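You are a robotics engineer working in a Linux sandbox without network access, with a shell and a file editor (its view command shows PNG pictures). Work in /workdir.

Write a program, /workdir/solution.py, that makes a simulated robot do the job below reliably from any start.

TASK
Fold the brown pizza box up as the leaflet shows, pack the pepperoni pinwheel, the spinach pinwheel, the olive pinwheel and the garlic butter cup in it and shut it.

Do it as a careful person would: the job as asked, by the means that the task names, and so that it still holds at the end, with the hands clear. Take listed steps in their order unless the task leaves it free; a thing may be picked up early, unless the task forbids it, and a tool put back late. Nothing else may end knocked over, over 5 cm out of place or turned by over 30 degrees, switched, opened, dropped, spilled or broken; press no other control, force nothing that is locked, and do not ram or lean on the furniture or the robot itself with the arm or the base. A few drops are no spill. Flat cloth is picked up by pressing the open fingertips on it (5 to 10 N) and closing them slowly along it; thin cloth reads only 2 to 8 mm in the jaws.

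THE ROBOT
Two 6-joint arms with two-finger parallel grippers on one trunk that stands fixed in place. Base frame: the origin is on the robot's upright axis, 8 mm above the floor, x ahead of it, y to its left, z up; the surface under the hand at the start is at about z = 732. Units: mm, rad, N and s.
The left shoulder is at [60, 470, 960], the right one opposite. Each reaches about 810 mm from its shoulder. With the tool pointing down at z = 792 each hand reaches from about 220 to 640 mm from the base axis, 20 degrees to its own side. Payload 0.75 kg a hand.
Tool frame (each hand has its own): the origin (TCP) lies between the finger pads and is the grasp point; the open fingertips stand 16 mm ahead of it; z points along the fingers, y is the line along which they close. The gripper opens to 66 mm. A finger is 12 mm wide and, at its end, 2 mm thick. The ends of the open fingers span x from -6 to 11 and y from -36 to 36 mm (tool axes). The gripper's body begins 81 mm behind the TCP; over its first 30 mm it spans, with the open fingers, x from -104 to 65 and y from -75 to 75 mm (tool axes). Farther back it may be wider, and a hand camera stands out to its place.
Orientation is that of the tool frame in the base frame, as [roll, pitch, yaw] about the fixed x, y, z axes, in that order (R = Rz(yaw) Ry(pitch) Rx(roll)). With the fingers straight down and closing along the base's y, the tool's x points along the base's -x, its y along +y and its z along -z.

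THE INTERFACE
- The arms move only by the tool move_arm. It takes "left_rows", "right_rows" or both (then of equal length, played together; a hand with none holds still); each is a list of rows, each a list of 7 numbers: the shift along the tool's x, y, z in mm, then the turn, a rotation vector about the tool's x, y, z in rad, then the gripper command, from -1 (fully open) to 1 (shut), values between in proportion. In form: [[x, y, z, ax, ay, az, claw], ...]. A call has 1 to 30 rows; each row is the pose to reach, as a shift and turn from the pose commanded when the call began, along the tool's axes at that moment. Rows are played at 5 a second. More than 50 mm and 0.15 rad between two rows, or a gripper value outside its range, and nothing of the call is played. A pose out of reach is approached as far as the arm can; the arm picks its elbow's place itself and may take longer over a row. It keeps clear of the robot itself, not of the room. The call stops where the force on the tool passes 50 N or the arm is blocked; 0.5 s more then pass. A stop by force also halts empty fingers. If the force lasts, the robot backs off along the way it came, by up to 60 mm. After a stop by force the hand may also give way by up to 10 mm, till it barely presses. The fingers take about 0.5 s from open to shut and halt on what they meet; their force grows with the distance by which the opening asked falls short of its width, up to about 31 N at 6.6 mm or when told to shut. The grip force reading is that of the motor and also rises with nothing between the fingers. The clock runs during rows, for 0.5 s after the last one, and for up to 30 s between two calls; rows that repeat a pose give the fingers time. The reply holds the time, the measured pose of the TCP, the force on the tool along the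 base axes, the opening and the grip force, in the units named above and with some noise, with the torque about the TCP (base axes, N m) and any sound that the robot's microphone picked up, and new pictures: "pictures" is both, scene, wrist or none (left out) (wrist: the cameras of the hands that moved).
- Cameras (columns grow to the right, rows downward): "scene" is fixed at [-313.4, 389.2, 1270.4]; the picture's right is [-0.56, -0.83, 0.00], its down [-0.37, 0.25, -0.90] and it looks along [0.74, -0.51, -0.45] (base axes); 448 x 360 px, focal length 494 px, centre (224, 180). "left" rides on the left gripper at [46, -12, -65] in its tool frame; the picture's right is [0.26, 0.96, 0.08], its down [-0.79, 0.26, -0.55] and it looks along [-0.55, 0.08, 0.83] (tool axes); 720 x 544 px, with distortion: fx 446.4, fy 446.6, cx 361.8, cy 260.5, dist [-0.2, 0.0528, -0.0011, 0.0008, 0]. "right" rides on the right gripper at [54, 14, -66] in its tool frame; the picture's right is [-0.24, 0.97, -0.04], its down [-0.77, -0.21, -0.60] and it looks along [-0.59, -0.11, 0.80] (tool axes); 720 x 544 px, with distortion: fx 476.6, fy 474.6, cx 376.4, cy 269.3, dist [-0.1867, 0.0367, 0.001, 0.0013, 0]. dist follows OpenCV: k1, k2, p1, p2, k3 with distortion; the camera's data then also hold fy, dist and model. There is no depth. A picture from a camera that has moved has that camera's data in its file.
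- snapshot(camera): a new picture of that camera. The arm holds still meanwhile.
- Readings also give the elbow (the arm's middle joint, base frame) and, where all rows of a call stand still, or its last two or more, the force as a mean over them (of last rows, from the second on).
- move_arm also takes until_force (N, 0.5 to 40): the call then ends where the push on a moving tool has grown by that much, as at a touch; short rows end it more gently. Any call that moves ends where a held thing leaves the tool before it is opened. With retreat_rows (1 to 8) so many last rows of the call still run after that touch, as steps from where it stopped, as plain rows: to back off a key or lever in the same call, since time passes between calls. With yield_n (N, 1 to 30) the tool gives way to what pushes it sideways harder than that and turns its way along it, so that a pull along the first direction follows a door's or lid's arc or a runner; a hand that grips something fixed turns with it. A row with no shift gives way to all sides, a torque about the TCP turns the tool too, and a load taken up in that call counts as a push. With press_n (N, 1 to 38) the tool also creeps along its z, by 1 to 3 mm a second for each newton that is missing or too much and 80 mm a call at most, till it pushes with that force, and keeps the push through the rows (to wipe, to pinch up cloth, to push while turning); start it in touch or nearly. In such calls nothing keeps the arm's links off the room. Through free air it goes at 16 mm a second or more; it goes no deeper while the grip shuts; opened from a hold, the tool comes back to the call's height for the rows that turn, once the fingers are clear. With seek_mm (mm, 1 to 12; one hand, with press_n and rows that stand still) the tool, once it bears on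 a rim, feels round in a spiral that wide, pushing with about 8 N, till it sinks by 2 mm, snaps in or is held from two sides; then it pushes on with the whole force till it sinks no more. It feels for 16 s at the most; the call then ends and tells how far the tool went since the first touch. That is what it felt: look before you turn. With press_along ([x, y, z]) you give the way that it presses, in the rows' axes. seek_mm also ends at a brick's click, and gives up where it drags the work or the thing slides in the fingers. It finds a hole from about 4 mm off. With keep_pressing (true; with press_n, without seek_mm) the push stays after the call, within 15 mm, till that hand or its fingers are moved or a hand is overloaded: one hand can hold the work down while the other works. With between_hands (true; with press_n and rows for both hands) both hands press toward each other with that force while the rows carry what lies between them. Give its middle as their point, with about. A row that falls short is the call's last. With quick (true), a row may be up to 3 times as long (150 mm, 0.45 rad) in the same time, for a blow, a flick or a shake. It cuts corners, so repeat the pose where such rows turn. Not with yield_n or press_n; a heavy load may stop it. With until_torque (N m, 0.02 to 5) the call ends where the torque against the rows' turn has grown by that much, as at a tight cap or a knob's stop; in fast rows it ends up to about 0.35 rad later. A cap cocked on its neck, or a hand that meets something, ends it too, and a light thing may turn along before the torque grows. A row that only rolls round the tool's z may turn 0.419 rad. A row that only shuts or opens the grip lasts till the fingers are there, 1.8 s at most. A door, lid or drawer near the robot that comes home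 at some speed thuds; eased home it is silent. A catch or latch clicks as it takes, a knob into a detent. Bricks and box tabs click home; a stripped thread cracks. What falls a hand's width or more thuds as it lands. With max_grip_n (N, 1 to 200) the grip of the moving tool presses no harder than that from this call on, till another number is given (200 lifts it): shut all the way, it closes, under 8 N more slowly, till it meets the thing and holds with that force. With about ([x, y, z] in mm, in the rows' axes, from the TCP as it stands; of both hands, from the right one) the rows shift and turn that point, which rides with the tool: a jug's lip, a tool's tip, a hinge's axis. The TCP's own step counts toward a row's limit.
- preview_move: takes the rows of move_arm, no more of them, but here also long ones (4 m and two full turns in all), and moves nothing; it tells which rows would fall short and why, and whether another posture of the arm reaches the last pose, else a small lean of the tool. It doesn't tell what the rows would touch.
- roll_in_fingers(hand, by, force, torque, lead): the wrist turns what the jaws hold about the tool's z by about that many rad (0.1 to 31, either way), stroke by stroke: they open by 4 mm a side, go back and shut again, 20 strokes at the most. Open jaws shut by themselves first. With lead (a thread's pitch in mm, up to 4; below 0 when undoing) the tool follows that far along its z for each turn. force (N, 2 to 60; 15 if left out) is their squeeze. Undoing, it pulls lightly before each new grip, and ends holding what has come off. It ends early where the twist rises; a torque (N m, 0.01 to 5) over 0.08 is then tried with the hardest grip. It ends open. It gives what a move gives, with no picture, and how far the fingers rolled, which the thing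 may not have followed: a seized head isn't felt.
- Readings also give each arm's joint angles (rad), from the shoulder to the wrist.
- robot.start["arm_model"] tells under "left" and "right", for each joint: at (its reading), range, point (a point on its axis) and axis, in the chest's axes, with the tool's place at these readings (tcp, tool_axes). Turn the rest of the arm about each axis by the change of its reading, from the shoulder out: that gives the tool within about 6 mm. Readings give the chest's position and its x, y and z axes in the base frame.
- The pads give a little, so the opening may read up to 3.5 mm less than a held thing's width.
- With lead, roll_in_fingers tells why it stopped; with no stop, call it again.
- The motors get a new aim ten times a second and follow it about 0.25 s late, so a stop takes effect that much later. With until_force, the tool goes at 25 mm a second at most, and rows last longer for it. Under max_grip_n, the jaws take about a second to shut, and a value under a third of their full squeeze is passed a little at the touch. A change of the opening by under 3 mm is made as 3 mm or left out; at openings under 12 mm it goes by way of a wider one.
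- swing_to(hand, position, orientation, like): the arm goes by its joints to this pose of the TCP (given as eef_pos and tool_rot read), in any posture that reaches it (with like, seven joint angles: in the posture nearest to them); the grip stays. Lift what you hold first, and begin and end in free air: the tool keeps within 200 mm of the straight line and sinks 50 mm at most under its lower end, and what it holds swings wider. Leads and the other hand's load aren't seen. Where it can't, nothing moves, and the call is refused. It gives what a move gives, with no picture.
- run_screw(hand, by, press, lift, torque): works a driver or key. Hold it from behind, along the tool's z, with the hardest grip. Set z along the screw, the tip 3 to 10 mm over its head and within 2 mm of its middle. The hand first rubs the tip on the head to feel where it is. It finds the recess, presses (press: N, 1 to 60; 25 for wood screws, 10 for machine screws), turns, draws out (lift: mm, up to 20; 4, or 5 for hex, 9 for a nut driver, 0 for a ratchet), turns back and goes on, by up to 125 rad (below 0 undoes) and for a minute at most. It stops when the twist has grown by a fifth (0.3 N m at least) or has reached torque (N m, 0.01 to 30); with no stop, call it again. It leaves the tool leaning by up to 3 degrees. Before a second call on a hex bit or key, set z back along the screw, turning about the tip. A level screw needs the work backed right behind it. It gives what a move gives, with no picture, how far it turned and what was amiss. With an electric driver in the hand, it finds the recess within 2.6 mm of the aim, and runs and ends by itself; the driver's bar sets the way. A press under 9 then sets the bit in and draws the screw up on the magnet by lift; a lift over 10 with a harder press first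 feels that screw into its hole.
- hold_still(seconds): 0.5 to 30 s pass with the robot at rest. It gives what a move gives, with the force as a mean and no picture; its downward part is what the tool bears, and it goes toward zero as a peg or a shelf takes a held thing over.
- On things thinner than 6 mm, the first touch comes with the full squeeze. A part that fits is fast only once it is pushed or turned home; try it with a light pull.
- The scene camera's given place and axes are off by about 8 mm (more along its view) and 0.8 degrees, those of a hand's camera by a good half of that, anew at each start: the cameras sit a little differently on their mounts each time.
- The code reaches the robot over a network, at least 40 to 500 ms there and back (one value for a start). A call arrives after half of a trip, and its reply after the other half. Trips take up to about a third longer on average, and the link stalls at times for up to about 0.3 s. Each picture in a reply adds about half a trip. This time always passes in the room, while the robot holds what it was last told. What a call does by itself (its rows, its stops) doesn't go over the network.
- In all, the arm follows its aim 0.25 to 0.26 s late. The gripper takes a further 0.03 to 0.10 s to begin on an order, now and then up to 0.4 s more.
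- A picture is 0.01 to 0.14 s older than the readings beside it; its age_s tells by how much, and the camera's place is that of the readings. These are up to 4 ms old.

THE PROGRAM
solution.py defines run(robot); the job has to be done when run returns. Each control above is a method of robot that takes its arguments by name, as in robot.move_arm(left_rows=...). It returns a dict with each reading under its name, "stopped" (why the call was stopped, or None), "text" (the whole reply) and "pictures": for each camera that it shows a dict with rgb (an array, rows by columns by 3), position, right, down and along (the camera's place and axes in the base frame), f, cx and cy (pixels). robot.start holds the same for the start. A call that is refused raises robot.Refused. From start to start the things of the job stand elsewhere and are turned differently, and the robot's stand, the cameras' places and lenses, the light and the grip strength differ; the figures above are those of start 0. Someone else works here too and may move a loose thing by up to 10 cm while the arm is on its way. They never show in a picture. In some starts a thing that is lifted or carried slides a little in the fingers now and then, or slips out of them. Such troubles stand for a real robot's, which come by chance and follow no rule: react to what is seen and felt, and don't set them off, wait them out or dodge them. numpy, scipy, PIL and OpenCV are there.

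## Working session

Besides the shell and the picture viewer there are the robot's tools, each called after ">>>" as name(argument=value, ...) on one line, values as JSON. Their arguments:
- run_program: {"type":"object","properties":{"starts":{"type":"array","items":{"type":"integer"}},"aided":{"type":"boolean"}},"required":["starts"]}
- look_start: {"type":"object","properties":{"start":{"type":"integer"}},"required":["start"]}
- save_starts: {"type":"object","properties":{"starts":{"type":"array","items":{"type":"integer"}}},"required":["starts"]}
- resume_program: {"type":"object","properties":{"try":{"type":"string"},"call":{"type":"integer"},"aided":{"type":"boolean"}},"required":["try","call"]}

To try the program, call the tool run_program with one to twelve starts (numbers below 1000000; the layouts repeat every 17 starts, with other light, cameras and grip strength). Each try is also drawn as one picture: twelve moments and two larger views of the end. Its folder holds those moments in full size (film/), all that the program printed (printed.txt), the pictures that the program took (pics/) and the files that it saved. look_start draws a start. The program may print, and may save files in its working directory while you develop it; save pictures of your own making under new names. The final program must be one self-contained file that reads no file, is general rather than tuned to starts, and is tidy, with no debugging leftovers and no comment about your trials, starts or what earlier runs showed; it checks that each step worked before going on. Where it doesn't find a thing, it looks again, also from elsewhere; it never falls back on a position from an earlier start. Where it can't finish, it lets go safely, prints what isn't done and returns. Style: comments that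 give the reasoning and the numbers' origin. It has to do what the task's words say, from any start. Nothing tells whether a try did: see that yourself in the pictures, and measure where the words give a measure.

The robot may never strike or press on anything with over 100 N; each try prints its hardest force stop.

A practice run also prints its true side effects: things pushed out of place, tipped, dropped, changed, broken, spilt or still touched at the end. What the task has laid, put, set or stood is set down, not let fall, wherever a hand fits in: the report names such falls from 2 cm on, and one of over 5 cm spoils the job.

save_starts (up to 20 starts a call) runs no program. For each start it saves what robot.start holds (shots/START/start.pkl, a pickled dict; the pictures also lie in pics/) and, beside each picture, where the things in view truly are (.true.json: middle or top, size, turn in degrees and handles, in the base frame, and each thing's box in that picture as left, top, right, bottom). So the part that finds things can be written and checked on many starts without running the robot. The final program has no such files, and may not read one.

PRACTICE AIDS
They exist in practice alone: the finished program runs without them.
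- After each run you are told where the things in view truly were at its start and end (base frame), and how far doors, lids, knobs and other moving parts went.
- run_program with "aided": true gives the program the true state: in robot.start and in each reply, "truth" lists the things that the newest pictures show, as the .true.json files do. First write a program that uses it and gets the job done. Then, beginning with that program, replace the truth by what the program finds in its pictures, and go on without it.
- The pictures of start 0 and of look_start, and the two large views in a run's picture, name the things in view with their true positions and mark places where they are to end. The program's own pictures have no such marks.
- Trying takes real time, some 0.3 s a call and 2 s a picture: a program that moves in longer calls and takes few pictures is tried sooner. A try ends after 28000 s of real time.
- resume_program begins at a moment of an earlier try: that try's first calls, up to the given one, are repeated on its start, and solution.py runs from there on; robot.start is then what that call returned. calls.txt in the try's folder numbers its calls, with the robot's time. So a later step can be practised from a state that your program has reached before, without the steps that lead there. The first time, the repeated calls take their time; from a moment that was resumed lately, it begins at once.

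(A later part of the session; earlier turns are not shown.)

```bash
cd /workdir && cat src/75_fold.py
```

```text
# --------------------------------------------------------------------------- folding

SET = 0.6  # a crease held for 8 s keeps this share of its angle; under about 13 degrees it keeps none
LIFTED = 9  # from this angle on, a fingertip fits under a panel's edge


class Folder(Station):
    """Slides, holds and folds the box."""

    outward = 0

    def holding(self, arm, x, y, lean=32):
        """The pose with both fingertips on the card, which keep it from turning, and the hand leaning to its own side."""
        behind = Y * arm.side
        return self.box.pose @ tip_at((x, y, HALF_CARD + 5 * sin(lean)), leaning(behind, lean, -behind))

    def press(self, arm, pose, force):
        self.play(self.over(arm, pose).line(shift(12 * Z) @ pose).line(pose, 30).stay(2, push=-force * Z))

    def hold(self, arm, x, y, lean=32, force=18):
        """Presses the box on the table, after a look at where it now is."""
        self.play(self.over(arm, self.holding(arm, x, y, lean)))
        self.look(self.arms)
        self.press(arm, self.holding(arm, x, y, lean), force)

    def end_contact(self, arm, clearance=0):
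        """The tool pose, in the box's frame, with a fingertip on the table against this arm's end of the box."""
        name, edge, wall, lean = ("front", INNER_EDGE, FRONT, 30) if arm is self.left else ("flap", FLAP_EDGE, FLAP, 7)
        y = abs(edge) if self.box.angles[name] < 45 else abs(wall) + HALF_CARD
        z = 9 if y == FRONT + HALF_CARD else -1
        return tip_at((15, arm.side * (y + clearance), z), leaning(arm.side * Y, lean, -X), arm.side * OPEN / 2)

    def slide(self, arms, move, spin):
        begin = self.box.pose
        down = {self.left: -5 * Z * (self.box.angles["front"] < 45), self.right: -5 * Z}
        beside = {arm: begin @ self.end_contact(arm, 10) for arm in arms}
        self.play(*(self.over(arm, beside[arm]).line(shift(12 * Z) @ beside[arm]).line(beside[arm], 30)
                    .stay(2, push=down[arm]) for arm in arms))
        rows = int((norm(move) + 6 * abs(spin)) / 8) + 2
        path = [frame(turn(Z, spin * part) @ begin[:3, :3], begin[:3, 3] + move * part)
                for part in np.linspace(0, 1, rows)]
        ways = []
        for arm in arms:
            contact = self.end_contact(arm)
            drag = 4 * unit(((path[-1] - begin) @ contact)[:3, 3])
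            way = Way(arm).through([begin @ self.end_contact(arm, gap) for gap in (7, 4, 2, 0)])
            grip = down[arm] - 5 * arm.side * begin[:3, 1]
            ways.append(way.stay(3, push=grip).stay(1, push=grip + drag).through([pose @ contact for pose in path]))
        self.play(*ways)
        self.box.pose = path[-1]
        self.play(*(Way(arm).line(path[-1] @ self.end_contact(arm, 10), 30, push=down[arm] / 3).by(80 * Z, push=0 * Z)
                    for arm in arms))

    def move_box(self, x, y, yaw):
        """Slides the box to a place between the fingertips of both hands."""
        for _ in range(10):
            begin = self.box.pose
            move, spin = vec(x, y, begin[2, 3]) - begin[:3, 3], yaw - np.degrees(rotvec(begin[:3, :3])[2])
            if abs(move[0]) < 10 and abs(move[1]) < 15 and abs(spin) < 3:
                return
            arms = self.arms
            if not self.left.reaches(shift(-15 * Y) @ begin @ self.end_contact(self.left)):
                arms, move, spin = [self.right], 70 * begin[:3, 1], 0
            self.play(*(self.over(arm, begin @ self.end_contact(arm, 10)) for arm in arms))
            self.look(arms)
            if norm(self.box.pose[:3, 3] - begin[:3, 3]) < 8:
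                self.slide(arms, move, spin)
                self.look(arms, reach=32)
        raise Failed("the box does not slide to where both hands reach it")

    def crease(self, name, along):
        """A frame on a crease: x points out along the unfolded panel, z to where it folds."""
        panel = PANELS[name]
        out = np.cross(Z, panel.axis)
        axes = np.column_stack([out, np.cross(Z, out), Z])
        return self.box.panel(panel.parent) @ frame(axes, panel.point + np.abs(panel.axis) * along)

    def scoop(self, name, along, camera_side, lean=12):
        """A function that gives the pose with the outer fingertip at (out, up) from a crease."""
        crease = self.crease(name, along)
        axes = leaning(crease[:3, 0], lean, self.box.pose[:3, :3] @ camera_side)
        side = OPEN / 2 * np.sign(axes[:, 1] @ crease[:3, 0])
        return lambda out, up: tip_at(apply(crease, (out, 0, up)), axes, side)

    def prise_up(self, arm, name, length, along, camera_side, to, force):
        """Lifts the edge of a panel that lies flat on the table, `length` from its crease."""
        for more in (0, 1.5, 3, 4.5, 4.5):
            self.play(self.over(arm, self.scoop(name, along, camera_side)(length, 0)))
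            self.look([arm])
            if self.walk_under(arm, self.crease(name, along), length, camera_side, to, force + more):
                return
        raise Failed(f"the finger keeps slipping off the {name}")

    def walk_under(self, arm, crease, length, camera_side, to, force):
        axes, outward, aside = crease[:3, :3], crease[:3, 0], self.box.pose[:3, :3] @ camera_side
        holder = self.other(arm)

        def at(angle, lean, tilt, yaw, off=0 * X):
            slopes = np.tan(np.radians((lean, tilt, yaw)))
            tool = pointing(slopes[1] * aside - slopes[0] * outward - Z, aside - slopes[2] * outward)
            edge = apply(crease, turn(-Y, angle) @ (length, 0, -HALF_CARD) + off)
            return tip_at(edge - 5 * tool[:, 0], tool, OPEN / 2 * np.sign(tool[:, 1] @ outward))

        def brace(newtons):
            return Way(holder).stay(3).stay(5, push=holder.push * Z + newtons * outward)

        corner, stepped, under = (10, 0, 14), (10, 15, 14), (16, 15, -5)
        way = self.over(arm, at(0, *corner, 7 * X)).line(at(0, *corner, (7, 0, 14)))
        self.play(way.line(at(0, *corner, 7 * X), 30).stay(2, push=-8 * Z))
        way = Way(arm).line(at(0, *corner), 15).stay(5, push=axes @ (-force, 0, -8))
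        way.line(at(0, *corner, Z), 1, push=-force * outward)
        self.play(way.line(at(0, *corner, 3.7 * Z), 5, push=axes @ (-force, 0, 1)), brace(force - 3))
        self.play(Way(arm).line(at(0, *stepped, 4 * Z), 15).stay(2).line(at(0, *under, 4.5 * Z), 15))
        if arm.lag @ outward > 9:
            self.play(Way(arm).by(20 * Z, 30, push=0 * Z), brace(0))
            return False
        way = Way(arm).stay(2, push=axes @ (-8, 0, 1))
        for angle in np.linspace(np.degrees(7 / length), to, 8):
            way.line(at(angle, *under), 6 + angle / 3, push=axes @ turn(-Y, angle) @ (-8, 0, 3))
        self.play(way, brace(4))
        return True

    def touching(self, name, angle, pose, hull):
        """Moves a pose along a panel's normal till a finger just touches its outer face."""
        panel = self.box.folded({name: angle}).panel(name)
        local = apply(inverse(panel) @ pose, hull)
        pose = shift(-(local[PANELS[name].outside_by(local) < 0, 2].max() + HALF_CARD) * panel[:3, 2]) @ pose
        return pose @ shift(-max(0, self.table + 3 - apply(pose, hull)[:, 2].min()) * Z)

    def bend(self, arm, name, at, radius, to, force, most, opening=OPEN, dwell=8):
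        """Pushes a panel round its crease, keeps it there till the crease has set, and lets it back."""
        axes, begin = self.crease(name, 0)[:3, :3], self.box.angles[name]
        hull = finger_hull(np.sign(at(radius, 0)[:3, 1] @ axes @ (1, 0, -1)), opening, 1)

        def pose(angle):
            return self.touching(name, angle, at(radius * cos(angle), radius * sin(angle)), hull)

        def off(angle):
            return shift(12 * unit(axes @ turn(-Y, angle) @ -Z * LEVEL)) @ pose(angle)

        way = self.over(arm, off(begin), opening, 70).line(off(begin)).stay(1)
        for angle in np.linspace(begin, to, int(abs(to - begin) / 8) + 2):
            way.line(pose(angle), 50, push=axes @ turn(-Y, angle) @ (-2 * force * max(0, 1 - angle / 60), 0, force))
        self.play(way, max_grip_n=FULL_GRIP)
        normal, until = axes @ turn(-Y, to) @ Z, self.rig.reply["clock"] + dwell
        while self.rig.reply["clock"] < until:
            force = np.clip(force + 0.8 * arm.lag @ normal, 0, most)
            self.play(Way(arm).stay(2, push=force * normal))
        way, rest = Way(arm), max(begin, SET * to)
        for angle in np.linspace(to, rest - 8, 5)[1:]:
            way.line(pose(angle), 60, push=0 * Z)
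        self.play(way.line(off(rest - 8)).line(self.lifted(way.end, 75)))
        self.box.angles[name] = rest

    def raise_panel(self, arm, name, length, alongs, camera_side, to, most, wanted):
        for _ in range(6):
            if self.box.angles[name] >= wanted:
                return
            outward, views = self.crease(name, 0)[:3, 0], []
            if self.box.angles[name] < LIFTED:
                self.box.angles[name] = 0
                self.prise_up(arm, name, length, alongs[0], camera_side, 43, 13.5)
                self.rig.wait(3)
                self.play(Way(arm).by(26 * outward, 30, push=0 * Z))
            else:
                self.bend(arm, name, self.scoop(name, alongs[1], camera_side), length - 11, to, 4, most, dwell=13)
                views.append(self.cameras[arm].look())
                self.play(Way(arm).by(30 * Z - 45 * outward + 25 * arm.side * Y).stay(1))
                to, wanted = to + 2, wanted - 5
                self.box.angles.update(dict.fromkeys(hanging_on([name])[1:], -7))
            self.look([arm], {name: (0, 120)}, views=views)
        raise Failed(f"the {name} does not stand up")

    def raise_side(self, name):
        side, x, place = (1, -25, FIRST_PLACE) if name == "far side" else (-1, 15, (414 + self.outward, 20, -9))
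        self.move_box(*place)
        self.hold(self.right, x, -12)
        self.raise_panel(self.left, name, SIDE_EDGE - SIDE, (45, 82), -Y, 147, 24, 81)

    def fold_ear(self, arm, name):
        behind, opening = self.box.pose[:3, 1] * arm.side, 32

        def at(out, up):
            crease = self.crease(name, np.sign(PANELS[name].corners[0, 0]) * (SIDE + 14))
            outside = unit(crease[:3, :3] @ (up, 0, -out))
            axes = leaning((outside + 0.5 * behind) * LEVEL, 14, -behind)
            return tip_at(apply(crease, (out, 0, up)), axes, -opening / 2 * np.sign(axes[:, 1] @ crease[:3, 2]))

        for to in (140, 143, 146):
            self.bend(arm, name, at, 45, to, 1, 2, opening)
            self.look([arm], {name: (-36, 120)})
            if self.box.angles[name] > 72:
                return
        raise Failed(f"the {name} does not stay folded")

    def fold_ears(self, end):
        arm = self.left if end == "front" else self.right
        self.move_box(*TRAY_PLACE)
        self.play(self.away(arm))
        self.hold(self.other(arm), 0, -30 if end == "front" else 20, force=12)
        for name in (f"far {end} ear", f"near {end} ear"):
            if self.box.angles[name] < 72:
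                self.fold_ear(arm, name)

    def raise_front(self):
        arm = self.left
        self.move_box(*TRAY_PLACE)
        self.play(self.away(arm))
        self.hold(self.right, 0, -19)
        self.prise_up(arm, "front", INNER_EDGE - FRONT, 0, -X, 20, 11.5)
        at, inward = self.scoop("front", 0, -X, 38), -self.box.pose[:3, 1]
        way = Way(arm).line(at(98 * cos(32), 98 * sin(32)), 30, push=inward).stay(2).line(at(32, 24), 40).stay(2)
        self.play(way.line(at(18, 36), 40, push=3 * inward).line(at(HALF_CARD, 40), 40, push=5 * inward))
        self.rig.wait(8)
        self.play(Way(arm).line(at(60, 60), 70, push=0 * Z).line(at(140, 80)))
        self.look([arm], {"front": (0, 90)})
        if self.box.angles["front"] < 35:
            raise Failed("the front wall does not stay up")

    def right_sides(self):
        for name in ("far side", "near side"):
            at = self.scoop(name, 74, -Y, 0)
            self.play(self.over(self.left, at(20, 60), height=105))
            self.bend(self.left, name, at, 38, 94, 2, 3, dwell=1)

    def astride(self, out, up, opening, lean):
        """The left hand astride the front wall, with its inner fingertip at (out, up) from the wall's foot."""
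        crease = self.crease("front", 30)
        axes = leaning(crease[:3, 0], lean, -self.box.pose[:3, 0])
        return tip_at(apply(crease, (out, 0, up)), axes, -opening / 2 * np.sign(axes[:, 1] @ crease[:3, 0]))

    def roll_over(self):
        arm, outward = self.left, self.box.pose[:3, 1]
        if not self.right.push.any():
            self.hold(self.right, 0, -19)
        self.right_sides()
        if self.box.angles["top"] + self.box.angles["inner"] < 60:
            path = [(86 * cos(angle), 86 * sin(angle), 46, 15) for angle in (35, 50, 60, 70, 80, 90)]
        else:
            path = [(out - 52, up + 41, OPEN, 38) for out, up in ((90, 24), (32, 24), (18, 36), (4, 44))]
        way = self.over(arm, self.astride(100, *path[0][1:]), path[0][2], 115).line(self.astride(100, *path[0][1:]))
        for point in path:
            way.line(self.astride(*point), 50)
        self.play(way, max_grip_n=FULL_GRIP)
        for angle, radius in ((60, 32), (40, 26), (20, 22), (0, 22), (-20, 28), (-40, 36)):
            out = -7 - radius * cos(angle) - HALF_CARD * sin(-angle)
            up = 51 + (radius + 3 * (angle > 0)) * sin(angle) + HALF_CARD * cos(angle)
            lean = np.interp(angle, (-50, 0), (0, 15))
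            opening = (6 - out) / cos(lean) if angle < 0 else 44
            push = np.interp(angle, (0, 60), (7, 3)) * (-sin(angle) * outward - cos(angle) * Z)
            self.play(Way(arm).line(self.astride(out, up, opening, lean), 15, opening, push).stay(15 if angle == 0 else 1))
        self.play(Way(self.right).stay(2, push=0 * Z).by(65 * Z - 20 * Y).by(-50 * Y))
        self.rig.heard = ""
        self.play(Way(arm).line(self.astride(-27, 3, 30, -7), 20, 30, -5 * Z).stay(10))
        self.play(Way(arm).stay(1, push=0 * Z).line(self.astride(-3.5, 6, 0, -5), 15, 0).stay(2))
        self.lock_tabs()

    def lock_tabs(self):
        self.box = self.box.slid(0, apply(inverse(self.box.pose) @ self.left.pose(), TIP)[1] - (FRONT - 3), 0)
        self.box.angles.update({name: 90 for name in PANELS if name.endswith(("side", "front ear", "front", "top", "inner"))})
        spot = tip_at((-70, FRONT - 5.5, 54), leaning(-X, 22, -Y))
        if "click" not in self.rig.heard:
            self.play(self.over(self.right, self.box.pose @ shift(-130 * Y) @ spot, 0, 85)
                      .line(self.box.pose @ shift(30 * Z) @ spot).stay(1))
            self.box = fit_box([self.cameras[self.right].look()], self.box, {}, 6) or self.box
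            self.play(Way(self.right).line(self.box.pose @ shift(12 * Z) @ spot, 40).line(self.box.pose @ spot, 20))
            for force in (18, 25, 31, 31):
                self.play(Way(self.right).stay(6, push=-force * Z).stay(20), Way(self.left).stay(1), max_grip_n=9)
                if "click" in self.rig.heard:
                    break
                self.play(Way(self.left).stay(1, opening=14).stay(2).stay(1, opening=0).stay(3), max_grip_n=FULL_GRIP)
            self.rig.wait(4)
            self.play(Way(self.right).stay(4, push=0 * Z).by(30 * Z).stay(1).by(-130 * Y))
        locked = "click" in self.rig.heard
        self.play(Way(self.left).line(self.astride(-36, 18, OPEN, 8), 30, OPEN), max_grip_n=FULL_GRIP)
        if not locked:
            self.press(self.right, self.holding(self.right, 0, -19), 12)
        self.play(Way(self.left).by(90 * Z, 50))
        self.play(self.away(self.left))
        if not locked:
            self.box.angles["top"] = 35
            raise Failed("the tabs do not click into their slots")

    def raise_back(self, dwell):
        """Lifts the lid by its far end till the back wall stands, and lets it back half way."""
        arm, flat = self.right, self.box.angles["flap"] < 45
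        length = BACK - FLAP_EDGE if flat else BACK - FLAP + HALF_CARD
        self.hold(self.left, 0, 0)
        self.prise_up(arm, "back", length, 0, -X, np.degrees((16 if flat else 28) / length), 9)
        at = self.scoop("back", 0, -X, 38)
        way = Way(arm).line(at((length - 6) * cos(13), (length - 6) * sin(13)), 30, push=0 * Z).stay(2)
        for angle in range(18, 99, 8):
            way.line(at(208 * cos(angle), 208 * sin(angle)), 70 if angle > 18 else 40)
        self.play(way.line(at(-45, 200), 50))
        self.rig.wait(dwell)
        self.box.angles.update(back=85, lid=22)
        self.look([arm], {"back": (0, 93)})
        if self.box.angles["back"] < 70:
            raise Failed("the back wall does not come up")
        way = Way(arm)
        for angle in (85, 70, 55):
            way.line(at(208 * cos(angle), 208 * sin(angle)))
        self.play(way)
        return at

    def crease_back(self):
        arm = self.right
        self.move_box(*LID_PLACE)
        self.raise_back(1)
        way = Way(arm)
        for angle in np.linspace(55, 0, 8):
            lean = angle / 4 - 4
            at = self.scoop("back", 0, -X, lean)
            way.line(at(225 * cos(angle) + OPEN * cos(lean), 225 * sin(angle) - OPEN * sin(lean) + 2), 70)
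        self.play(way.stay(2, push=-4 * Z))
        self.rig.wait(15)
        self.box.angles.update(back=0, lid=0)
        self.play(Way(arm).stay(2, push=0 * Z).by(80 * Z))

    def fold_wing(self, name):
        side, x, place = (1, -25, LID_PLACE) if name == "far wing" else (-1, 15, (378 + self.outward, 170, 8))
        self.move_box(*place)
        self.hold(self.left, x, -192, lean=26)
        self.raise_panel(self.right, name, WING_EDGE - WING, (-262, -298), Y, 150, 14, 85)

    def fold_flap(self):
        self.move_box(400 + self.outward, 175, 0)
        self.play(self.away(self.right))
        self.hold(self.left, 10, -184, lean=28)
        self.raise_panel(self.right, "flap", FLAP - FLAP_EDGE, (0, -50), -X, 122, 8, 66)

    def open_lid(self):
        self.move_box(*PACK_PLACE)
        at = self.raise_back(8)
        self.play(Way(self.right).line(at(212 * cos(40), 212 * sin(40))).line(at(300 * cos(36), 300 * sin(36))))
        self.box.angles.update(back=36, lid=9)
        self.play(self.away(self.left))
        self.look_from_above({"back": (12, 60)})

    def shut(self):
        arm, crease = self.right, self.crease("back", 0)
        back, lid = self.box.angles["back"], self.box.angles["lid"]

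        def guide(y, up):
            return self.box.pose @ tip_at((0, FRONT + y + 5, up), leaning(Y, 32, -Y))

        def at(back, lid, along):
            point = apply(self.box.folded({"back": back, "lid": lid}).panel("lid"), (0, LID - along, -HALF_CARD - 1))
            return tip_at(point, leaning(crease[:3, 0], np.interp(back + lid, (95, 130), (50, 28)), -X))

        self.play(self.over(self.left, guide(8, 40)).line(guide(8, 40), 40).line(guide(2, 40), 30))
        behind = shift(25 * crease[:3, 0] + 10 * Z) @ at(back - 6, lid, 215)
        self.play(self.away(arm, shift(20 * crease[:3, 0] + 50 * Z) @ behind).line(behind, opening=0).stay(2),
                  max_grip_n=FULL_GRIP)
        way, nearest = Way(arm).line(at(back - 6, lid, 190)), np.interp(lid, (15, 40), (60, 10))
        for part in np.linspace(0, 1, 8):
            angles = back + (90 - back) * part, lid + 16 * part
            way.line(at(*angles, np.interp(sum(angles), (45, 70, 82, 102), (165, 150, 130, nearest))), 40)
        for angle in np.linspace(lid + 16, 70, 4)[1:]:
            way.line(at(90, angle, angle + 30), 40)
        self.box.angles.update(back=90, lid=70)
        self.play(way.stay(2).line(at(90, 77, 100), 20))
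        self.play(Way(self.left).line(guide(8, 42)).line(guide(8, 63)).stay(1).line(guide(-16, 63), 20))
        self.play(Way(arm).line(at(90, 82, 100), 20))
        self.play(Way(self.left).line(guide(12, 63)).line(guide(10, 40)).line(guide(2, 40), 30))
        self.box.angles.update({name: 90 for name in PANELS if not name.endswith(("floor", "tab"))})
        self.play(Way(arm).line(at(90, 90, 102), 20).stay(3, push=3 * Y - 5 * Z).stay(5).stay(3, push=3 * Y - 10 * Z))
        self.rig.wait(15)
        self.play(self.away(self.left))
        self.play(Way(arm).stay(3, push=0 * Z).by(30 * Z, 10))
        self.rig.wait(10)
        self.look_from_above({"back": (45, 91), "lid": (30, 96)})
        if min(self.box.angles["back"], self.box.angles["lid"]) < 84:
            raise Failed("the lid does not stay shut")


FIRST_PLACE, TRAY_PLACE, LID_PLACE, PACK_PLACE = (375, 105, 0), (392, -15, 0), (370, 140, 0), (394, 70, 0)
```

```bash
cd /workdir && cat dev/dev.py && cat dev/exp.py | head -60 && cat dev/dbg.py | head -60
```

```text
import os,sys,traceback,base64,inspect,time
KEYS='begin clear centre fside nside fears bears front roll back fwing nwing flap open pack shut'.split()
def who(k=2,n=2): return '<'.join(f'{f.function}:{f.lineno}' for f in inspect.stack(0)[k:k+n])
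_fit_box,_find_food=fit_box,find_food
def dump(views,**k):
    s=J; pickle.dump(dict(views=[(v.pic,v.pose,v.blind>0,v.camera.arm.name) for v in views],tpose=s.spy.tb and s.E@s.spy.tb.pose,tang=s.spy.tb and s.spy.tb.angles,seen=s.spy.tb and s.spy.tb.seen,T=s.spy.T,E=s.E,**k),open(f'w{s.spy.n+BASE:04d}_{k["tag"]}.pkl','wb'))
def fit_box(views,box,creases,reach):
    b=_fit_box(views,box,creases,reach); s=J; t=s.spy.tb
    dump(views,tag='box',pose0=box.pose,ang0=box.angles,creases=creases,reach=reach)
    if b is None: s.spy.say(f'L FAIL {who(3)}'); return b
    sup=np.concatenate([Outline(v,b).support() for v in views]); o=f'L {who(3,1)} n{len(sup)} {sup.mean():.2f}'
    if t:
        d=inverse(s.E@t.pose)@b.pose; o+=f' e{np.r_[d[:2,3],np.degrees(rotvec(d[:3,:3])[2])]}'
        o+=''.join(f' {AB.get(k,k)}:{a:.0f}/{t.angles[k]:.0f}' for k,a in b.angles.items() if k in creases or k in t.seen and abs(a-t.angles[k])>4)
        print(f'[{s.spy.n+BASE}]',o)
    else: print(f'[{s.spy.n+BASE}]',o,b.pose[:2,3].round(),''.join(f' {AB.get(k,k)}:{b.angles[k]:.0f}' for k in creases))
    return b
def find_food(views,box):
    F=_find_food(views,box); s=J; dump(views[-3:],tag='food',pose0=box.pose,ang0=box.angles)
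    T={k[:3]:apply(s.E,t['centre']) for k,t in s.spy.T.items() if 'pinw' in k or 'cup' in k}
    print(f'[{s.spy.n+BASE}] FOOD {len(views)}v',*[f'{f[:2].round()}'+(lambda k:f'{k}{(f-T[k])[:2]}' if k else '')(min(T,key=lambda k:norm(T[k]-f),default=None)) for f in F]); return F
_view=HandCamera.view
def view(self,pic): v=_view(self,pic); v.pic=pic; return v
HandCamera.view=view
class Dev(Job):
    """Logging and checkpoints."""
    def __init__(s,robot):
        global J; J=s
        s.spy=robot if type(robot).__name__=='MR' else Spy(robot)
        if not all(h in s.spy.start['pictures'] for h in HANDS):
            s.spy.start=dict(s.spy.start,pictures={h:s.spy.snapshot(camera=h)['pictures'][h] for h in HANDS})
        super().__init__(s.spy); s.E=np.eye(4); s.play=s.lplay
    def lplay(s,*ways,**k):
        try: s.rig.play(*ways,**k)
        finally:
            F=inverse(s.box.pose)
            s.spy.say(f'P {who(2,1)} '+' '.join(f"{a.name[0]}{apply(F@a.pose(),TIP).round()} d{apply(F@a.pose(),TIP)-apply(F@a.pose(a.aim),TIP)} F{np.array(s.rig.reply[a.name+'_force']).round()} g{a.gap:.0f}/{s.rig.reply[a.name+'_grasp_force']:.1f}" for a in (w.arm for w in ways)))
    def survey_blank(s,h):
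        ok=super().survey_blank(h)
        if s.spy.tb: s.E=s.box.pose@inverse(s.spy.tb.pose)
        print('SURVEY',ok,s.box.pose[:3,3],s.spy.tb and (s.box.pose-s.spy.tb.pose)[:3,3],*[a.offsets*1000 for a in s.arms]); return ok
    def let_go(s):
        e=sys.exc_info(); print('TROUBLE',s.spy.n+BASE,e[1],[(f.name,f.lineno) for f in traceback.extract_tb(e[2])][:5])
        if NORETRY: raise RuntimeError
        super().let_go()
    def state(s): return dict(cal={a.name:(a.offsets,inverse(c.reported_mount)@c.mount,a.command,a.aim,a.heading,0,a.push,a.opening) for a,c in s.cameras.items()},box=(s.box.pose,s.box.angles),other={k:getattr(s,k) for k in ('E','food','outward')})
    def restore(s,st):
        for a,c in s.cameras.items(): a.offsets,m,a.command,a.aim,a.heading,a.trim,a.push,a.opening=st['cal'][a.name]; c.mount=c.reported_mount@m
        s.box=Box(st['box'][0]).folded(st['box'][1]); s.__dict__.update(st['other'])
def run(robot):
    try:
        global BASE,STEPS
        if STATE: _,BASE,k,state=min(STATE,key=lambda s:abs(s[0]-robot.start['clock'])); STEPS=[s for s in STEPS if s not in KEYS or k not in KEYS or KEYS.index(s)>KEYS.index(k)]
        j=Dev(robot); S=dict(zip(KEYS,j.steps()))
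        if STATE: j.restore(pickle.loads(base64.b64decode(state)))
        for st in STEPS:
            print('STEP',st,'call',j.spy.n+BASE)
            if st in S: j.attempt(*S[st][1:])
            else: globals()[st](j)
            j.spy.snapshot(camera='scene'); j.rig.wait(.5); j.spy.say('DONE '+st)
            pickle.dump((j.spy.n+BASE,j.state()),open(f'after_{st}.pkl','wb'))
        j.spy.say('END')
    except Exception: print('CRASH',traceback.format_exc()[-1500:])
    print(' '*3500)

import pickle, zlib
np.set_printoptions(precision=1, suppress=True, linewidth=200)
TN={'left side':'far side','right side':'near side','left front ear':'far front ear','right front ear':'near front ear','left back ear':'far back ear','right back ear':'near back ear','front wall':'front','wall top':'top','inner wall':'inner','back wall':'back','lid':'lid','left lid wing':'far wing','right lid wing':'near wing','lid flap':'flap'}
AB={'far side':'fS','near side':'nS','far front ear':'fFE','near front ear':'nFE','far back ear':'fBE','near back ear':'nBE','far wing':'fW','near wing':'nW'}
def true_box(truth, prev=None):
    T={t['name']:t for t in truth}; ang=dict(prev.angles) if prev else dict.fromkeys(PANELS,0.)
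    for a,b in TN.items():
        if 'brown pizza box '+a in T: ang[b]=T['brown pizza box '+a]['now']
    if 'brown pizza box' in T:
        b=T['brown pizza box']; pose=frame(turn(Z,b['yaw']-180),b['centre']); tilt=b['tilt']
    else: pose=prev.pose if prev else np.eye(4); tilt=-1
    if tilt==0:
        b0=Box(np.eye(4),ang); P=[np.zeros(3)]; Q=[b['centre']]
        for a,n in TN.items():
            t=T.get('brown pizza box '+a)
            if t and PANELS[n].parent=='floor': P.append(PANELS[n].point); Q.append(t['pivot'])
            elif t and n in('top','inner','lid','flap') and abs(ang['front' if n in('top','inner') else 'back'])<1: P.append(apply(b0.panel(n),PANELS[n].point)); Q.append(t['pivot'])
        r=least_squares(lambda x:np.r_[(apply(pose@nudge(np.r_[x[:3],0,0,x[3]]),P)-Q).ravel(),x[3]*.06],np.zeros(4)).x; pose=pose@nudge(np.r_[r[:3],0,0,r[3]])
    B=Box(pose,ang); B.tilt=tilt; B.seen=[b for a,b in TN.items() if 'brown pizza box '+a in T]
    return B
class Spy:
    """Wraps the robot: logs every reply, keeps the truth."""
    def __init__(s, robot):
        s.r=robot; s.start=robot.start; s.Refused=robot.Refused; s.n=0; s.log=[]; s.tb=None; s.T={}; s.last=robot.start; s.note('start',{},robot.start); s.n=0
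    def note(s,name,kw,o):
        s.n+=1
        if o.get('truth'): s.tb=true_box(o['truth'],s.tb); s.truth=o['truth']; s.T.update({t['name']:t for t in s.truth})
        if 'clock' in o: s.last=o
        odd=[l for l in o['text'].split('\n') if not l.startswith(('left_','right_','chest','clock','left joints','right joints','taken','pictures','stops so far'))]
        if odd: print('   #',s.n+BASE,odd)
    def __getattr__(s,name):
        def f(**kw):
            o=getattr(s.r,name)(**kw); s.note(name,kw,o); return o
        return f
    def say(s,tag=''):
        b=s.tb
        if b is None: print(f'[{s.n+BASE} {s.last["clock"]:.0f}s] {tag}'); return
        print(f'[{s.n+BASE} {s.last["clock"]:.0f}s] {tag} |',*b.pose[:3,3].round().astype(int),'yaw %.0f'%np.degrees(rotvec(b.pose[:3,:3])[2]),f'tilt {b.tilt}' if b.tilt else '',' '.join(f'{AB.get(k,k)}{"=" if k in b.seen else "?"}{v:.0f}' for k,v in b.angles.items() if abs(v)>.7))
```

```bash
cd /workdir && ./show 3 480 048_102:369 ; ls runs | tail -5; tail -30 runs/048*/printed.txt | cut -c1-260
```

```text
046_start116
047_start102
047_start107
047_start116
048_start102
[369 1004s] L FAIL raise_back:1287<crease_back:1299 | 375 141 733 yaw 1  front=90 top=81 inner=98 back=90 lid=15 flap=1 fS=89 fFE?90 fBE=90 nS=89 nFE?90 nBE=90
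[370 1009s] P view_from:935 r[-147. -295.  269.] d[1.1 2.5 1.4] F[4. 6. 0.] g66/0.0 | 375 141 733 yaw 1  front=90 top=81 inner=98 back=25 flap=1 fS=89 fFE?90 fBE=82 nS=89 nFE?90 nBE=84
[371] L look:972 n261 0.92 e[ 1.7 -1.1 -0.2] top:90/81 inner:90/98 back:26/25 nBE:95/84
[372 1014s] P look_from_above:985 r[ -25. -473.  180.] d[-0.7 -0.4  0.2] F[2. 3. 1.] g66/0.0 | 375 141 733 yaw 1  front=90 top=81 inner=98 back=25 flap=1 fS=89 fFE?90 fBE=82 nS=89 nFE?90 nBE=84
TROUBLE 372 the back wall does not come up [('attempt', 1566), ('crease_back', 1299), ('raise_back', 1289)]
CRASH Traceback (most recent call last):
  File "solution.py", line 1566, in attempt
    return action()
  File "solution.py", line 1299, in crease_back
    self.raise_back(1)
    ~~~~~~~~~~~~~~~^^^
  File "solution.py", line 1289, in raise_back
    raise Failed("the back wall does not come up")
<run_path>.Failed: the back wall does not come up

During handling of the above exception, another exception occurred:

Traceback (most recent call last):
  File "solution.py", line 1679, in run
    if st in S: j.attempt(*S[st][1:])
                ~~~~~~~~~^^^^^^^^^^^^
  File "solution.py", line 1568, in attempt
    self.let_go()
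    ~~~~~~~~~~~^^
  File "solution.py", line 1665, in let_go
    if NORETRY: raise RuntimeError
                ^^^^^^^^^^^^^^^^^^
RuntimeError

                                                                                                                                                                                                                                                                    
```

View /workdir/v/sheet.png

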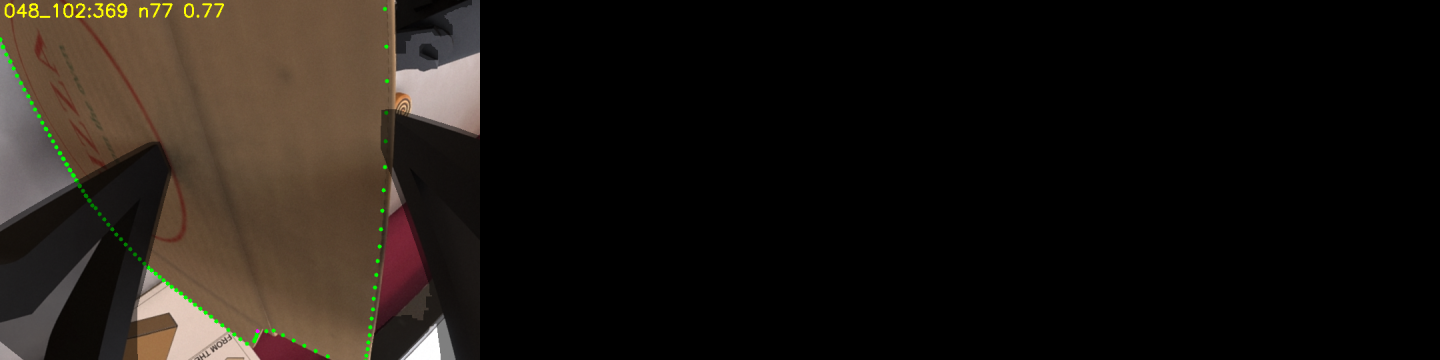

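```bash
cd /workdir && ./seg 047_107 425 470 230; cat show; cat dev/t_fit.py
```

```text
[425 1134s] P bend:1095 r[-26 -297 25] d[2.1 0.6 0.9] F[-3 -3 4] g66/0.0 | 371 169 756 yaw 10 tilt 3 front=89 top=88 back=3 flap=1 fS=89 fBE=82 fW=89 nS=89 nBE=83 nW=144
[426 1136s] P bend:1095 r[-26 -297 25] d[2.1 0.6 0.9] F[-1 0 4] g66/0.1 | 
[427 1138s] P bend:1099 r[-72 -297 75] d[0.1 0.8 1.5] F[0 -0 -4] g66/0.1 | nW=86
[429 1140s] P raise_panel:1117 r[-31 -323 104] d[0.1 -0.2 1] F[-1 -1 -3] g66/0.1 | 
[430] L raise_panel:1120 n102 0.98 e[0.7 -1.6 0.2] fS:93/89 fBE:87/82 fW:82/89 nBE:92/83 nW:86/86
[432 1143s] DONE nwing | 
STEP flap call 432
[434 1152s] P move_box:1019 l[16 80 74] d[0.7 -0 0.1] F[1 0 2] g65/0.0 r[16 -348 73] d[0.8 0.4 -0] F[2 1 3] g66/0.1 | 370 170 751 yaw 10 lid=-1
[436] L move_box:1020 n113 0.91 e[3.7 -2.8 0.7] fS:93/89 fBE:86/82 fW:95/89 nBE:92/83
[437 1157s] P slide:992 l[14 82 15] d[-1.2 2 -0.7] F[-4 4 17] g65/0.1 r[14 -348 1] d[-1.3 0.4 -1.6] F[2 3 7] g66/0.0 | 370 170 752 yaw 10 inner=92 lid=-2
# 438 ['stopped in row 9 (left hand): the force on the tool passed its limit at 53 N (the readings are from after the stop); the commanded pose is now the measured one']
[438 1160s] P slide:1004 l[16 78 15] d[-43.3 12.7 -0.6] F[-2 1 5] g65/0.1 r[14 -346 1] d[30.1 -9.9 -2.4] F[-2 -1 7] g66/0.0 | 370 170 752 yaw 10 tilt 1 
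TROUBLE 438 stopped in row 9 (left hand): the force on the tool passed its limit at 53 N (the readings are from after the stop); the commanded pose is now the measured one [('attempt', 1518), ('fold_flap', 1257), ('move_box', 1022
[441 1164s] P let_go:893 l[16 78 15] d[-0.1 -0.3 0.3] F[-4 1 3] g65/0.0 r[13 -346 2] d[-1.6 0.5 0.7] F[4 3 -2] g66/0.1 | 370 170 752 yaw 10 
[442 1166s] P let_go:898 l[14 108 67] d[-1.7 0.4 -0.2] F[4 -2 -4] g65/0.1 | 
[443 1168s] P let_go:898 r[13 -351 63] d[-0.1 0.4 1.7] F[-1 -1 -2] g66/0.0 | 370 170 751 yaw 10 
[444 1174s] P let_go:899 l[10 158 162] d[-0.3 -0.5 0.6] F[0 0 -4] g65/0.0 r[-119 -489 163] d[0.3 -0 1.2] F[6 3 0] g66/0.1 | 
[445 1180s] P view_from:907 l[-130 161 265] d[-0.3 -0.3 0.2] F[2 -0 -3] g65/0.1 | 
[447 1184s] P view_from:907 r[-177 -272 267] d[-0 0.2 -0.2] F[-4 -6 -3] g66/0.1 | 
[448] L attempt:1521 n511 0.98 e[0.5 -2.3 0.2] flap:10/1 nBE:92/83
[449 1190s] P look_from_above:957 l[10 157 161] d[-0.1 -1.2 -0.5] F[-4 2 -0] g65/0.1 r[-118 -488 162] d[1.3 0.4 0.7] F[4 2 0] g66/0.0 | 
[450 1197s] P move_box:1019 l[15 80 73] d[-0.4 -0 -0.3] F[1 -1 3] g65/0.1 r[15 -348 73] d[0.1 0.7 -0.4] F[2 0 2] g66/0.2 | 
[452] L move_box:1020 n116 0.92 e[3.4 -2.3 0.2] flap:9/1 fS:94/89 fBE:86/82 nBE:92/83
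[453 1202s] P slide:992 l[15 81 15] d[-0.2 1.2 -0.5] F[1 -2 7] g64/0.1 r[13 -347 1] d[-1.5 1.3 -1.9] F[0 1 14] g66/0.0 | 370 170 752 yaw 10 
[454 1208s] P slide:1004 l[63 65 15] d[2.8 -0 -0.1] F[-6 4 3] g66/0.9 r[-22 -333 1] d[-4.2 3 -1.6] F[8 1 1] g66/0.1 | 402 176 752 yaw -0 lid=-3
[455 1210s] P slide:1006 l[16 81 96] d[1.1 0.6 0.8] F[-1 0 -4] g65/0.0 r[15 -350 85] d[-0.1 -1.3 1.9] F[-2 0 -4] g66/0.1 | 402 176 751 yaw -0 
[457] L move_box:1023 n121 0.93 e[3.4 -2.3 -0.1] flap:7/1 fS:94/89 nBE:92/83
[458 1216s] P fold_flap:1258 r[-51 -510 163] d[0.7 -0.7 1.6] F[5 2 -1] g66/0.0 | back=4
[460 1224s] P hold:978 l[9 -183 75] d[-0.7 0.6 1.8] F[2 -1 2] g65/0.0 | 
[462] L hold:979 n251 0.89 e[0.2 -0.2 0.2] nBE:92/83
[463 1230s] P hold:981 l[7 -183 2] d[-2.7 0.7 -1.4] F[-1 0 21] g65/0.1 | 401 177 756 yaw 0 tilt 3 back=3
[464 1235s] P prise_up:1042 r[0 -339 74] d[0.1 -0.2 0.3] F[1 1 3] g66/0.1 | 
[465] L prise_up:1043 n43 1.00 e[-0.1 -2.5 -0.2] nBE:92/83
[466 1240s] P prise_up:1058 r[12 -348 3] d[-0.6 -0.1 -0.9] F[-0 0 14] g66/0.1 | 
[467 1244s] P prise_up:1061 r[11 -342 6] d[-1.3 -1.8 -2] F[-2 -18 -4] g66/0.1 l[8 -184 2] d[-3.4 -1.9 -1.6] F[-5 16 26] g65/0.1 | 401 174 756 yaw -1 tilt 3 flap=4
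[468 1251s] P prise_up:1063 r[3 -340 11] d[0.5 -1.5 -0.6] F[7 -13 -3] g66/0.2 | 401 175 756 yaw 0 tilt 3 flap=8
[469 1255s] P prise_up:1067 r[2 -327 38] d[0.4 1.7 1.6] F[1 -8 -2] g66/0.1 l[9 -183 2] d[-2.1 -0.7 -1.5] F[-1 4 23] g65/0.0 | 402 175 756 yaw 0 tilt 3 flap=48
#!/usr/bin/env python3
"""./show cols width run:n[:view] ... -> v/sheet.png with the true outline (prior if no truth)"""
exec(open('/workdir/dev/lib.py').read()); I=[]
for a in sys.argv[3:]:
    r,n,*k=a.split(':'); D,V,b0,t=load(W(r.replace('_','*'),int(n),'*'))
    for i,v in enumerate(V):
        if not k or str(i) in k[0]: s=Outline(v,t or b0).support(); I.append(draw(v,t or b0,f'{a} n{len(s)} {s.mean():.2f}'))
sheet(I,int(sys.argv[1]),int(sys.argv[2]))
"""python3 dev/t_fit.py runglob [-a]: refits saved looks; prints bad ones"""
exec(open('/workdir/dev/lib.py').read()); n=0; t0=time.time(); S=[]
for f in sorted(glob.glob(f'/workdir/runs/{sys.argv[1]}/w*_box.pkl')):
    D,V,b0,t=load(f)
    if not V or not t: continue
    if '/046' in f:
        if min(t.angles.values())<-12: continue
        for k in t.angles:
            if 'ear' in k and b0.angles[k]==0 and t.angles[PANELS[k].parent]>45: b0.angles[k]=-7
    b=fit_box(V,b0,D['creases'],D['reach']); n+=1; tag=f.split('/')[3][4:].replace('start','')+':'+f[-12:-8]
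    if b is None: s=np.concatenate([Outline(v,t).support() for v in V]); print(tag,'FAIL n',len(s),s.mean().round(2),list(D['creases'])); continue
    e=err(b,t); da={k:(round(b.angles[k]),round(t.angles[k])) for k in t.angles if (k in D['seen'] or k in D['creases']) and abs(b.angles[k]-t.angles[k])>(3 if k in D['creases'] else 6)}
    S.append(np.concatenate([Outline(v,b).support() for v in V]).mean())
    if '-a' in sys.argv or norm(e[:2])>4.5 or abs(e[2])>1.2 or da: print(tag,e,'%.2f'%S[-1],da)
print(n,'looks %.1fs each'%((time.time()-t0)/n),'support pct',np.percentile(S,[0,10,50]).round(2).tolist())
```

```bash
cd /workdir && grep -n "STEP shut" runs/047_start107/printed.txt; awk '/STEP shut/,0' runs/047_start107/printed.txt | cut -c1-250 | sed 's/  */ /g' | grep -v "view_from\|look_from_above" | sed 's/ front=.*back=/ back=/; s/fFE?[0-9]* //; s/nFE?[0-9]* //' | head -60
```

```text
484:STEP shut call 580
STEP shut call 580
[581 1530s] P shut:1281 l[ 1. 104. 40.] d[1.3 0.4 0.1] F[-5. 4. 2.] g66/0.1 | 387 67 751 yaw 1 front=89 top=88 inner=92 back?39 lid=2 flap=96 fS=89 fBE=85 fW?89 nS=89 nBE=85 nW=86
[582 1536s] P shut:1283 r[ 1. -339. 160.] d[ 0.6 1.1 -1. ] F[ 2. -0. 2.] g0/25.9 | 387 67 751 yaw 1 front=89 top=88 inner=92 back?39 lid=2 flap=96 fS=89 fBE=85 fW=89 nS=89 nBE?85 nW=86
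[584 1550s] P shut:1292 r[ 1. -0. 77.] d[ 1.4 -0.3 1.9] F[-6. -9. 2.] g0/26.0 | 387 67 751 yaw 1 back=90 lid=74 flap=96 fS=89 fBE?85 fW=89 nS=89 nBE?85 nW=88
[585 1553s] P shut:1293 l[ 1. 88. 62.] d[ 0.5 2. -1. ] F[-4. 4. 2.] g66/0.0 | 387 67 751 yaw 1 back=90 lid=74 flap=105 fS=89 fBE?85 fW=89 nS=89 nBE?85 nW=88
[586 1554s] P shut:1294 r[ 1. 3. 69.] d[1.2 0.8 2.6] F[-5. -8. 3.] g0/25.5 | 387 67 751 yaw 1 back=90 lid=79 flap=110 fS=89 fBE?85 fW=89 nS=89 nBE?85 nW=88
[587 1556s] P shut:1295 l[ -0. 105. 40.] d[-0.2 0.6 -0.1] F[-4. 3. 2.] g66/0.0 | 387 67 751 yaw 1 back=90 lid=79 flap=96 fS=89 fBE?85 fW=89 nS=89 nBE?85 nW=88
[588 1560s] P shut:1297 r[-2. 6. 48.] d[-1.7 1.2 -5.4] F[ 1. -2. 10.] g0/25.5 | 384 67 751 yaw 1 back=90 lid=92 flap=95 fS=89 fBE?85 fW=89 nS=89 nBE?85 nW=88
[590 1580s] P shut:1299 l[-28. 260. 161.] d[-0.7 0. -0.3] F[ 3. -2. -2.] g66/0.1 | 384 67 751 yaw 1 back=90 lid=92 flap=96 fS=90 fBE?85 fW=89 nS=90 nBE?85 nW=88
[591 1584s] P shut:1300 r[-2. 7. 86.] d[-1.9 2.3 3.4] F[ 0. 1. -4.] g0/26.0 | 384 68 751 yaw 1 back=86 lid=76 flap=95 fS=90 fBE?85 fW=89 nS=90 nBE?85 nW=88
[596] L shut:1302 n281 0.80 e[ 1.3 -2.3 0. ] back:88/53 lid:73/57
TROUBLE 597 the lid does not stay shut [('attempt', 1518), ('shut', 1304)]
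[600 1615s] P let_go:893 l[-27. 263. 158.] d[-0.2 0.3 -1.6] F[-2. -1. 1.] g66/0.1 r[ -43. -400. 159.] d[ 0.4 -0.7 -0.7] F[1. 2. 4.] g66/0.2 | 383 68 751 yaw 1 back=53 lid=57 flap=95 fS=89 fBE?85 fW?89 nS=89 
[601 1617s] P let_go:898 l[-26. 262. 220.] d[ 0.4 -0.1 1.5] F[ 0. -1. -2.] g66/0.0 | 383 68 751 yaw 1 back=53 lid=57 flap=95 fS?89 fBE?85 fW=89 nS=89 nBE=87 nW=86
[602 1619s] P let_go:898 r[ -44. -402. 220.] d[-1.2 -1.9 0.4] F[-0. 0. -3.] g66/0.1 | 383 68 751 yaw 1 back=53 lid=57 flap=95 fS=89 fBE?85 fW=89 nS=89 nBE?87 nW=86
[603 1621s] P let_go:899 l[-24. 261. 162.] d[0.6 1. 0.9] F[1. 0. 2.] g66/0.0 r[ -42. -400. 162.] d[ 0.6 -0.6 0.4] F[1. 1. 3.] g66/0.0 | 383 68 751 yaw 1 back=53 lid=57 flap=95 fS=89 fBE?85 fW?89 nS=89 nBE=87
[607] L attempt:1521 n445 0.97 e[ 0.3 -1.9 -0.2] back:57/53 lid:53/57
[609 1642s] P shut:1281 l[ -1. 104. 40.] d[-0.6 0.2 -0.3] F[-4. 2. 3.] g66/0.1 | 383 68 751 yaw 1 front=89 top=88 inner=92 back?53 lid?57 flap=95 fS=89 fBE=87 fW=89 nS=89 nBE=87 nW=86
[610 1647s] P shut:1283 r[ -1. -102. 259.] d[-0.8 0.5 0.4] F[2. 1. 3.] g0/23.9 | 383 68 751 yaw 1 front=89 top=88 inner=92 back?53 lid=57 flap=95 fS=89 fBE?87 fW=89 nS=89 nBE=87 nW=86
[612 1660s] P shut:1292 r[ 0. 0. 76.] d[0.2 0.4 0.6] F[ -6. -10. 1.] g0/23.5 | 383 68 751 yaw 1 back=86 lid=80 flap=95 fS=89 fBE?88 fW=89 nS=89 nBE?88 nW=88
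[613 1663s] P shut:1293 l[ 1. 87. 64.] d[0.8 0.9 1.1] F[-4. 3. 3.] g66/0.1 | 384 68 751 yaw 1 back=86 lid=79 flap=100 fS=89 fBE?88 fW=89 nS=89 nBE?88 nW=88
[614 1664s] P shut:1294 r[ 2. 3. 73.] d[2. 1.6 5.8] F[ 1. -2. 2.] g0/23.3 | 383 67 751 yaw 1 back=86 lid=82 flap=102 fS=89 fBE?88 fW=89 nS=89 nBE?88 nW=88
[615 1666s] P shut:1295 l[ -0. 104. 41.] d[0. 0.2 0.5] F[-4. 3. 2.] g66/0.1 | 383 67 751 yaw 1 back=86 lid=82 flap=96 fS=89 fBE?88 fW=89 nS=89 nBE?88 nW=88
[616 1670s] P shut:1297 r[-2. 6. 47.] d[-2.1 1.2 -5.6] F[-3. -8. 9.] g0/23.5 | 380 67 751 yaw 1 back=89 lid=94 flap=96 fS=90 fBE?88 fW=89 nS=90 nBE?88 nW=88
[618 1690s] P shut:1299 l[-24. 258. 164.] d[ 1.2 -1.5 2.6] F[ 1. -1. -4.] g66/0.0 | 380 67 751 yaw 1 back=89 lid=93 flap=97 fS=90 fBE?88 fW=89 nS=90 nBE?88 nW=88
[619 1694s] P shut:1300 r[-3. 6. 85.] d[-3.1 1.1 2. ] F[-1. -1. -4.] g0/22.6 | 380 67 751 yaw 1 back=86 lid=76 flap=95 fS=90 fBE?88 fW=89 nS=90 nBE?88 nW=88
[624] L shut:1302 n311 0.88 e[ 0.7 -1.2 0. ] back:88/82 lid:74/61
TROUBLE 625 the lid does not stay shut [('attempt', 1518), ('shut', 1304)]
[628 1725s] P let_go:893 l[-23. 262. 159.] d[ 0.1 -0. -1.2] F[-1. 0. 1.] g66/0.1 r[ -41. -401. 160.] d[-0.4 -1.2 -1.6] F[1. 1. 2.] g66/0.1 | 380 67 751 yaw 1 back=82 lid=61 flap=95 fS=90 fBE?88 fW=89 nS=90 
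[629 1727s] P let_go:898 l[-21. 262. 219.] d[ 1. 0.2 -0. ] F[ 1. 0. -4.] g66/0.0 | 380 67 751 yaw 1 back=82 lid=61 flap=95 fS?90 fBE?88 fW=89 nS=90 nBE=89 nW=88
[630 1729s] P let_go:898 r[ -40. -402. 220.] d[ 0.4 -1.4 -0.5] F[-0. -1. -4.] g66/0.1 | 380 67 751 yaw 1 back=82 lid=61 flap=95 fS=90 fBE?88 fW=89 nS=90 nBE?89 nW=88
[631 1731s] P let_go:899 l[-21. 261. 161.] d[-0.1 1.2 -0.1] F[ 0. -0. 2.] g66/0.0 r[ -39. -401. 162.] d[ 0.4 -0.9 1. ] F[ 1. -0. 3.] g66/0.0 | 380 67 751 yaw 1 back=82 lid=61 flap=95 fS=90 fBE?88 fW=89 nS=90 nFE?
[635] L attempt:1521 n363 0.99 e[ 0.5 -1. -0. ] back:84/82 lid:58/61
[637 1752s] P shut:1281 l[ 0. 104. 41.] d[0.2 0.4 0.5] F[-4. 2. 2.] g66/0.0 | 380 67 751 yaw 1 back=82 lid=61 flap=95 fS=90 fBE?88 fW=89 nS=90 nBE?89 nW=88
[638 1759s] P shut:1283 r[ 1. 24. 210.] d[1.4 0.7 1.4] F[2. 2. 3.] g0/25.3 | 380 67 751 yaw 1 back=82 lid=61 flap=95 fS=90 fBE?88 fW=89 nS=90 nBE?89 nW=88
[640 1771s] P shut:1292 r[ 0. -0. 77.] d[ 0.1 -0.3 1.6] F[-5. -8. 2.] g0/25.6 | 380 68 751 yaw 1 back=86 lid=79 flap=95 fS=90 fBE?89 fW=89 nS=90 nBE?89 nW=88
[641 1774s] P shut:1293 l[ 1. 88. 63.] d[ 0.6 1.5 -0.4] F[-4. 3. 1.] g66/0.2 | 380 68 751 yaw 1 back=86 lid=79 flap=98 fS=90 fBE?89 fW=89 nS=90 nBE?89 nW=88
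[642 1775s] P shut:1294 r[ 1. 2. 69.] d[0.7 0.1 2. ] F[-4. -6. 1.] g0/25.6 | 380 67 751 yaw 1 back=87 lid=83 flap=98 fS=90 fBE?89 fW=89 nS=90 nBE?89 nW=88
[643 1777s] P shut:1295 l[ 1. 105. 39.] d[ 0.6 0.8 -0.6] F[-4. 3. 2.] g66/0.1 | 380 67 751 yaw 1 back=87 lid=83 flap=96 fS=90 fBE?89 fW=89 nS=90 nBE?89 nW=88
[644 1781s] P shut:1297 r[-2. 7. 48.] d[-2. 1.9 -5.4] F[ 2. -1. 10.] g0/25.7 | 378 67 751 yaw 1 back=90 lid=92 flap=96 fS=90 fBE?89 fW=89 nS=90 nBE?89 nW=88
[646 1800s] P shut:1299 l[-20. 258. 161.] d[ 1. -2. -0.1] F[-0. -1. -4.] g66/0.1 | 378 67 751 yaw 1 back=90 lid=92 flap=96 fS=90 fBE?89 fW=89 nS=90 nBE?89 nW=88
[647 1805s] P shut:1300 r[-2. 7. 86.] d[-1.9 2.2 2.6] F[ 1. 1. -4.] g0/26.0 | 378 67 751 yaw 1 back=86 lid=76 flap=95 fS=90 fBE?89 fW=89 nS=90 nBE?89 nW=88
[652] L shut:1302 n314 0.88 e[ 0.9 -1.2 0.1] back:88/82 lid:74/61
CRASH Traceback (most recent call last):
 File "solution.py", line 1629, in run
 if st in S: j.attempt(*S[st][1:])
 ~~~~~~~~~^^^^^^^^^^^^
 File "solution.py", line 1522, in attempt
 return action()
 File "solution.py", line 1304, in shut
 raise Failed("the lid does not stay shut")
<run_path>.Failed: the lid does not stay shut

 
```

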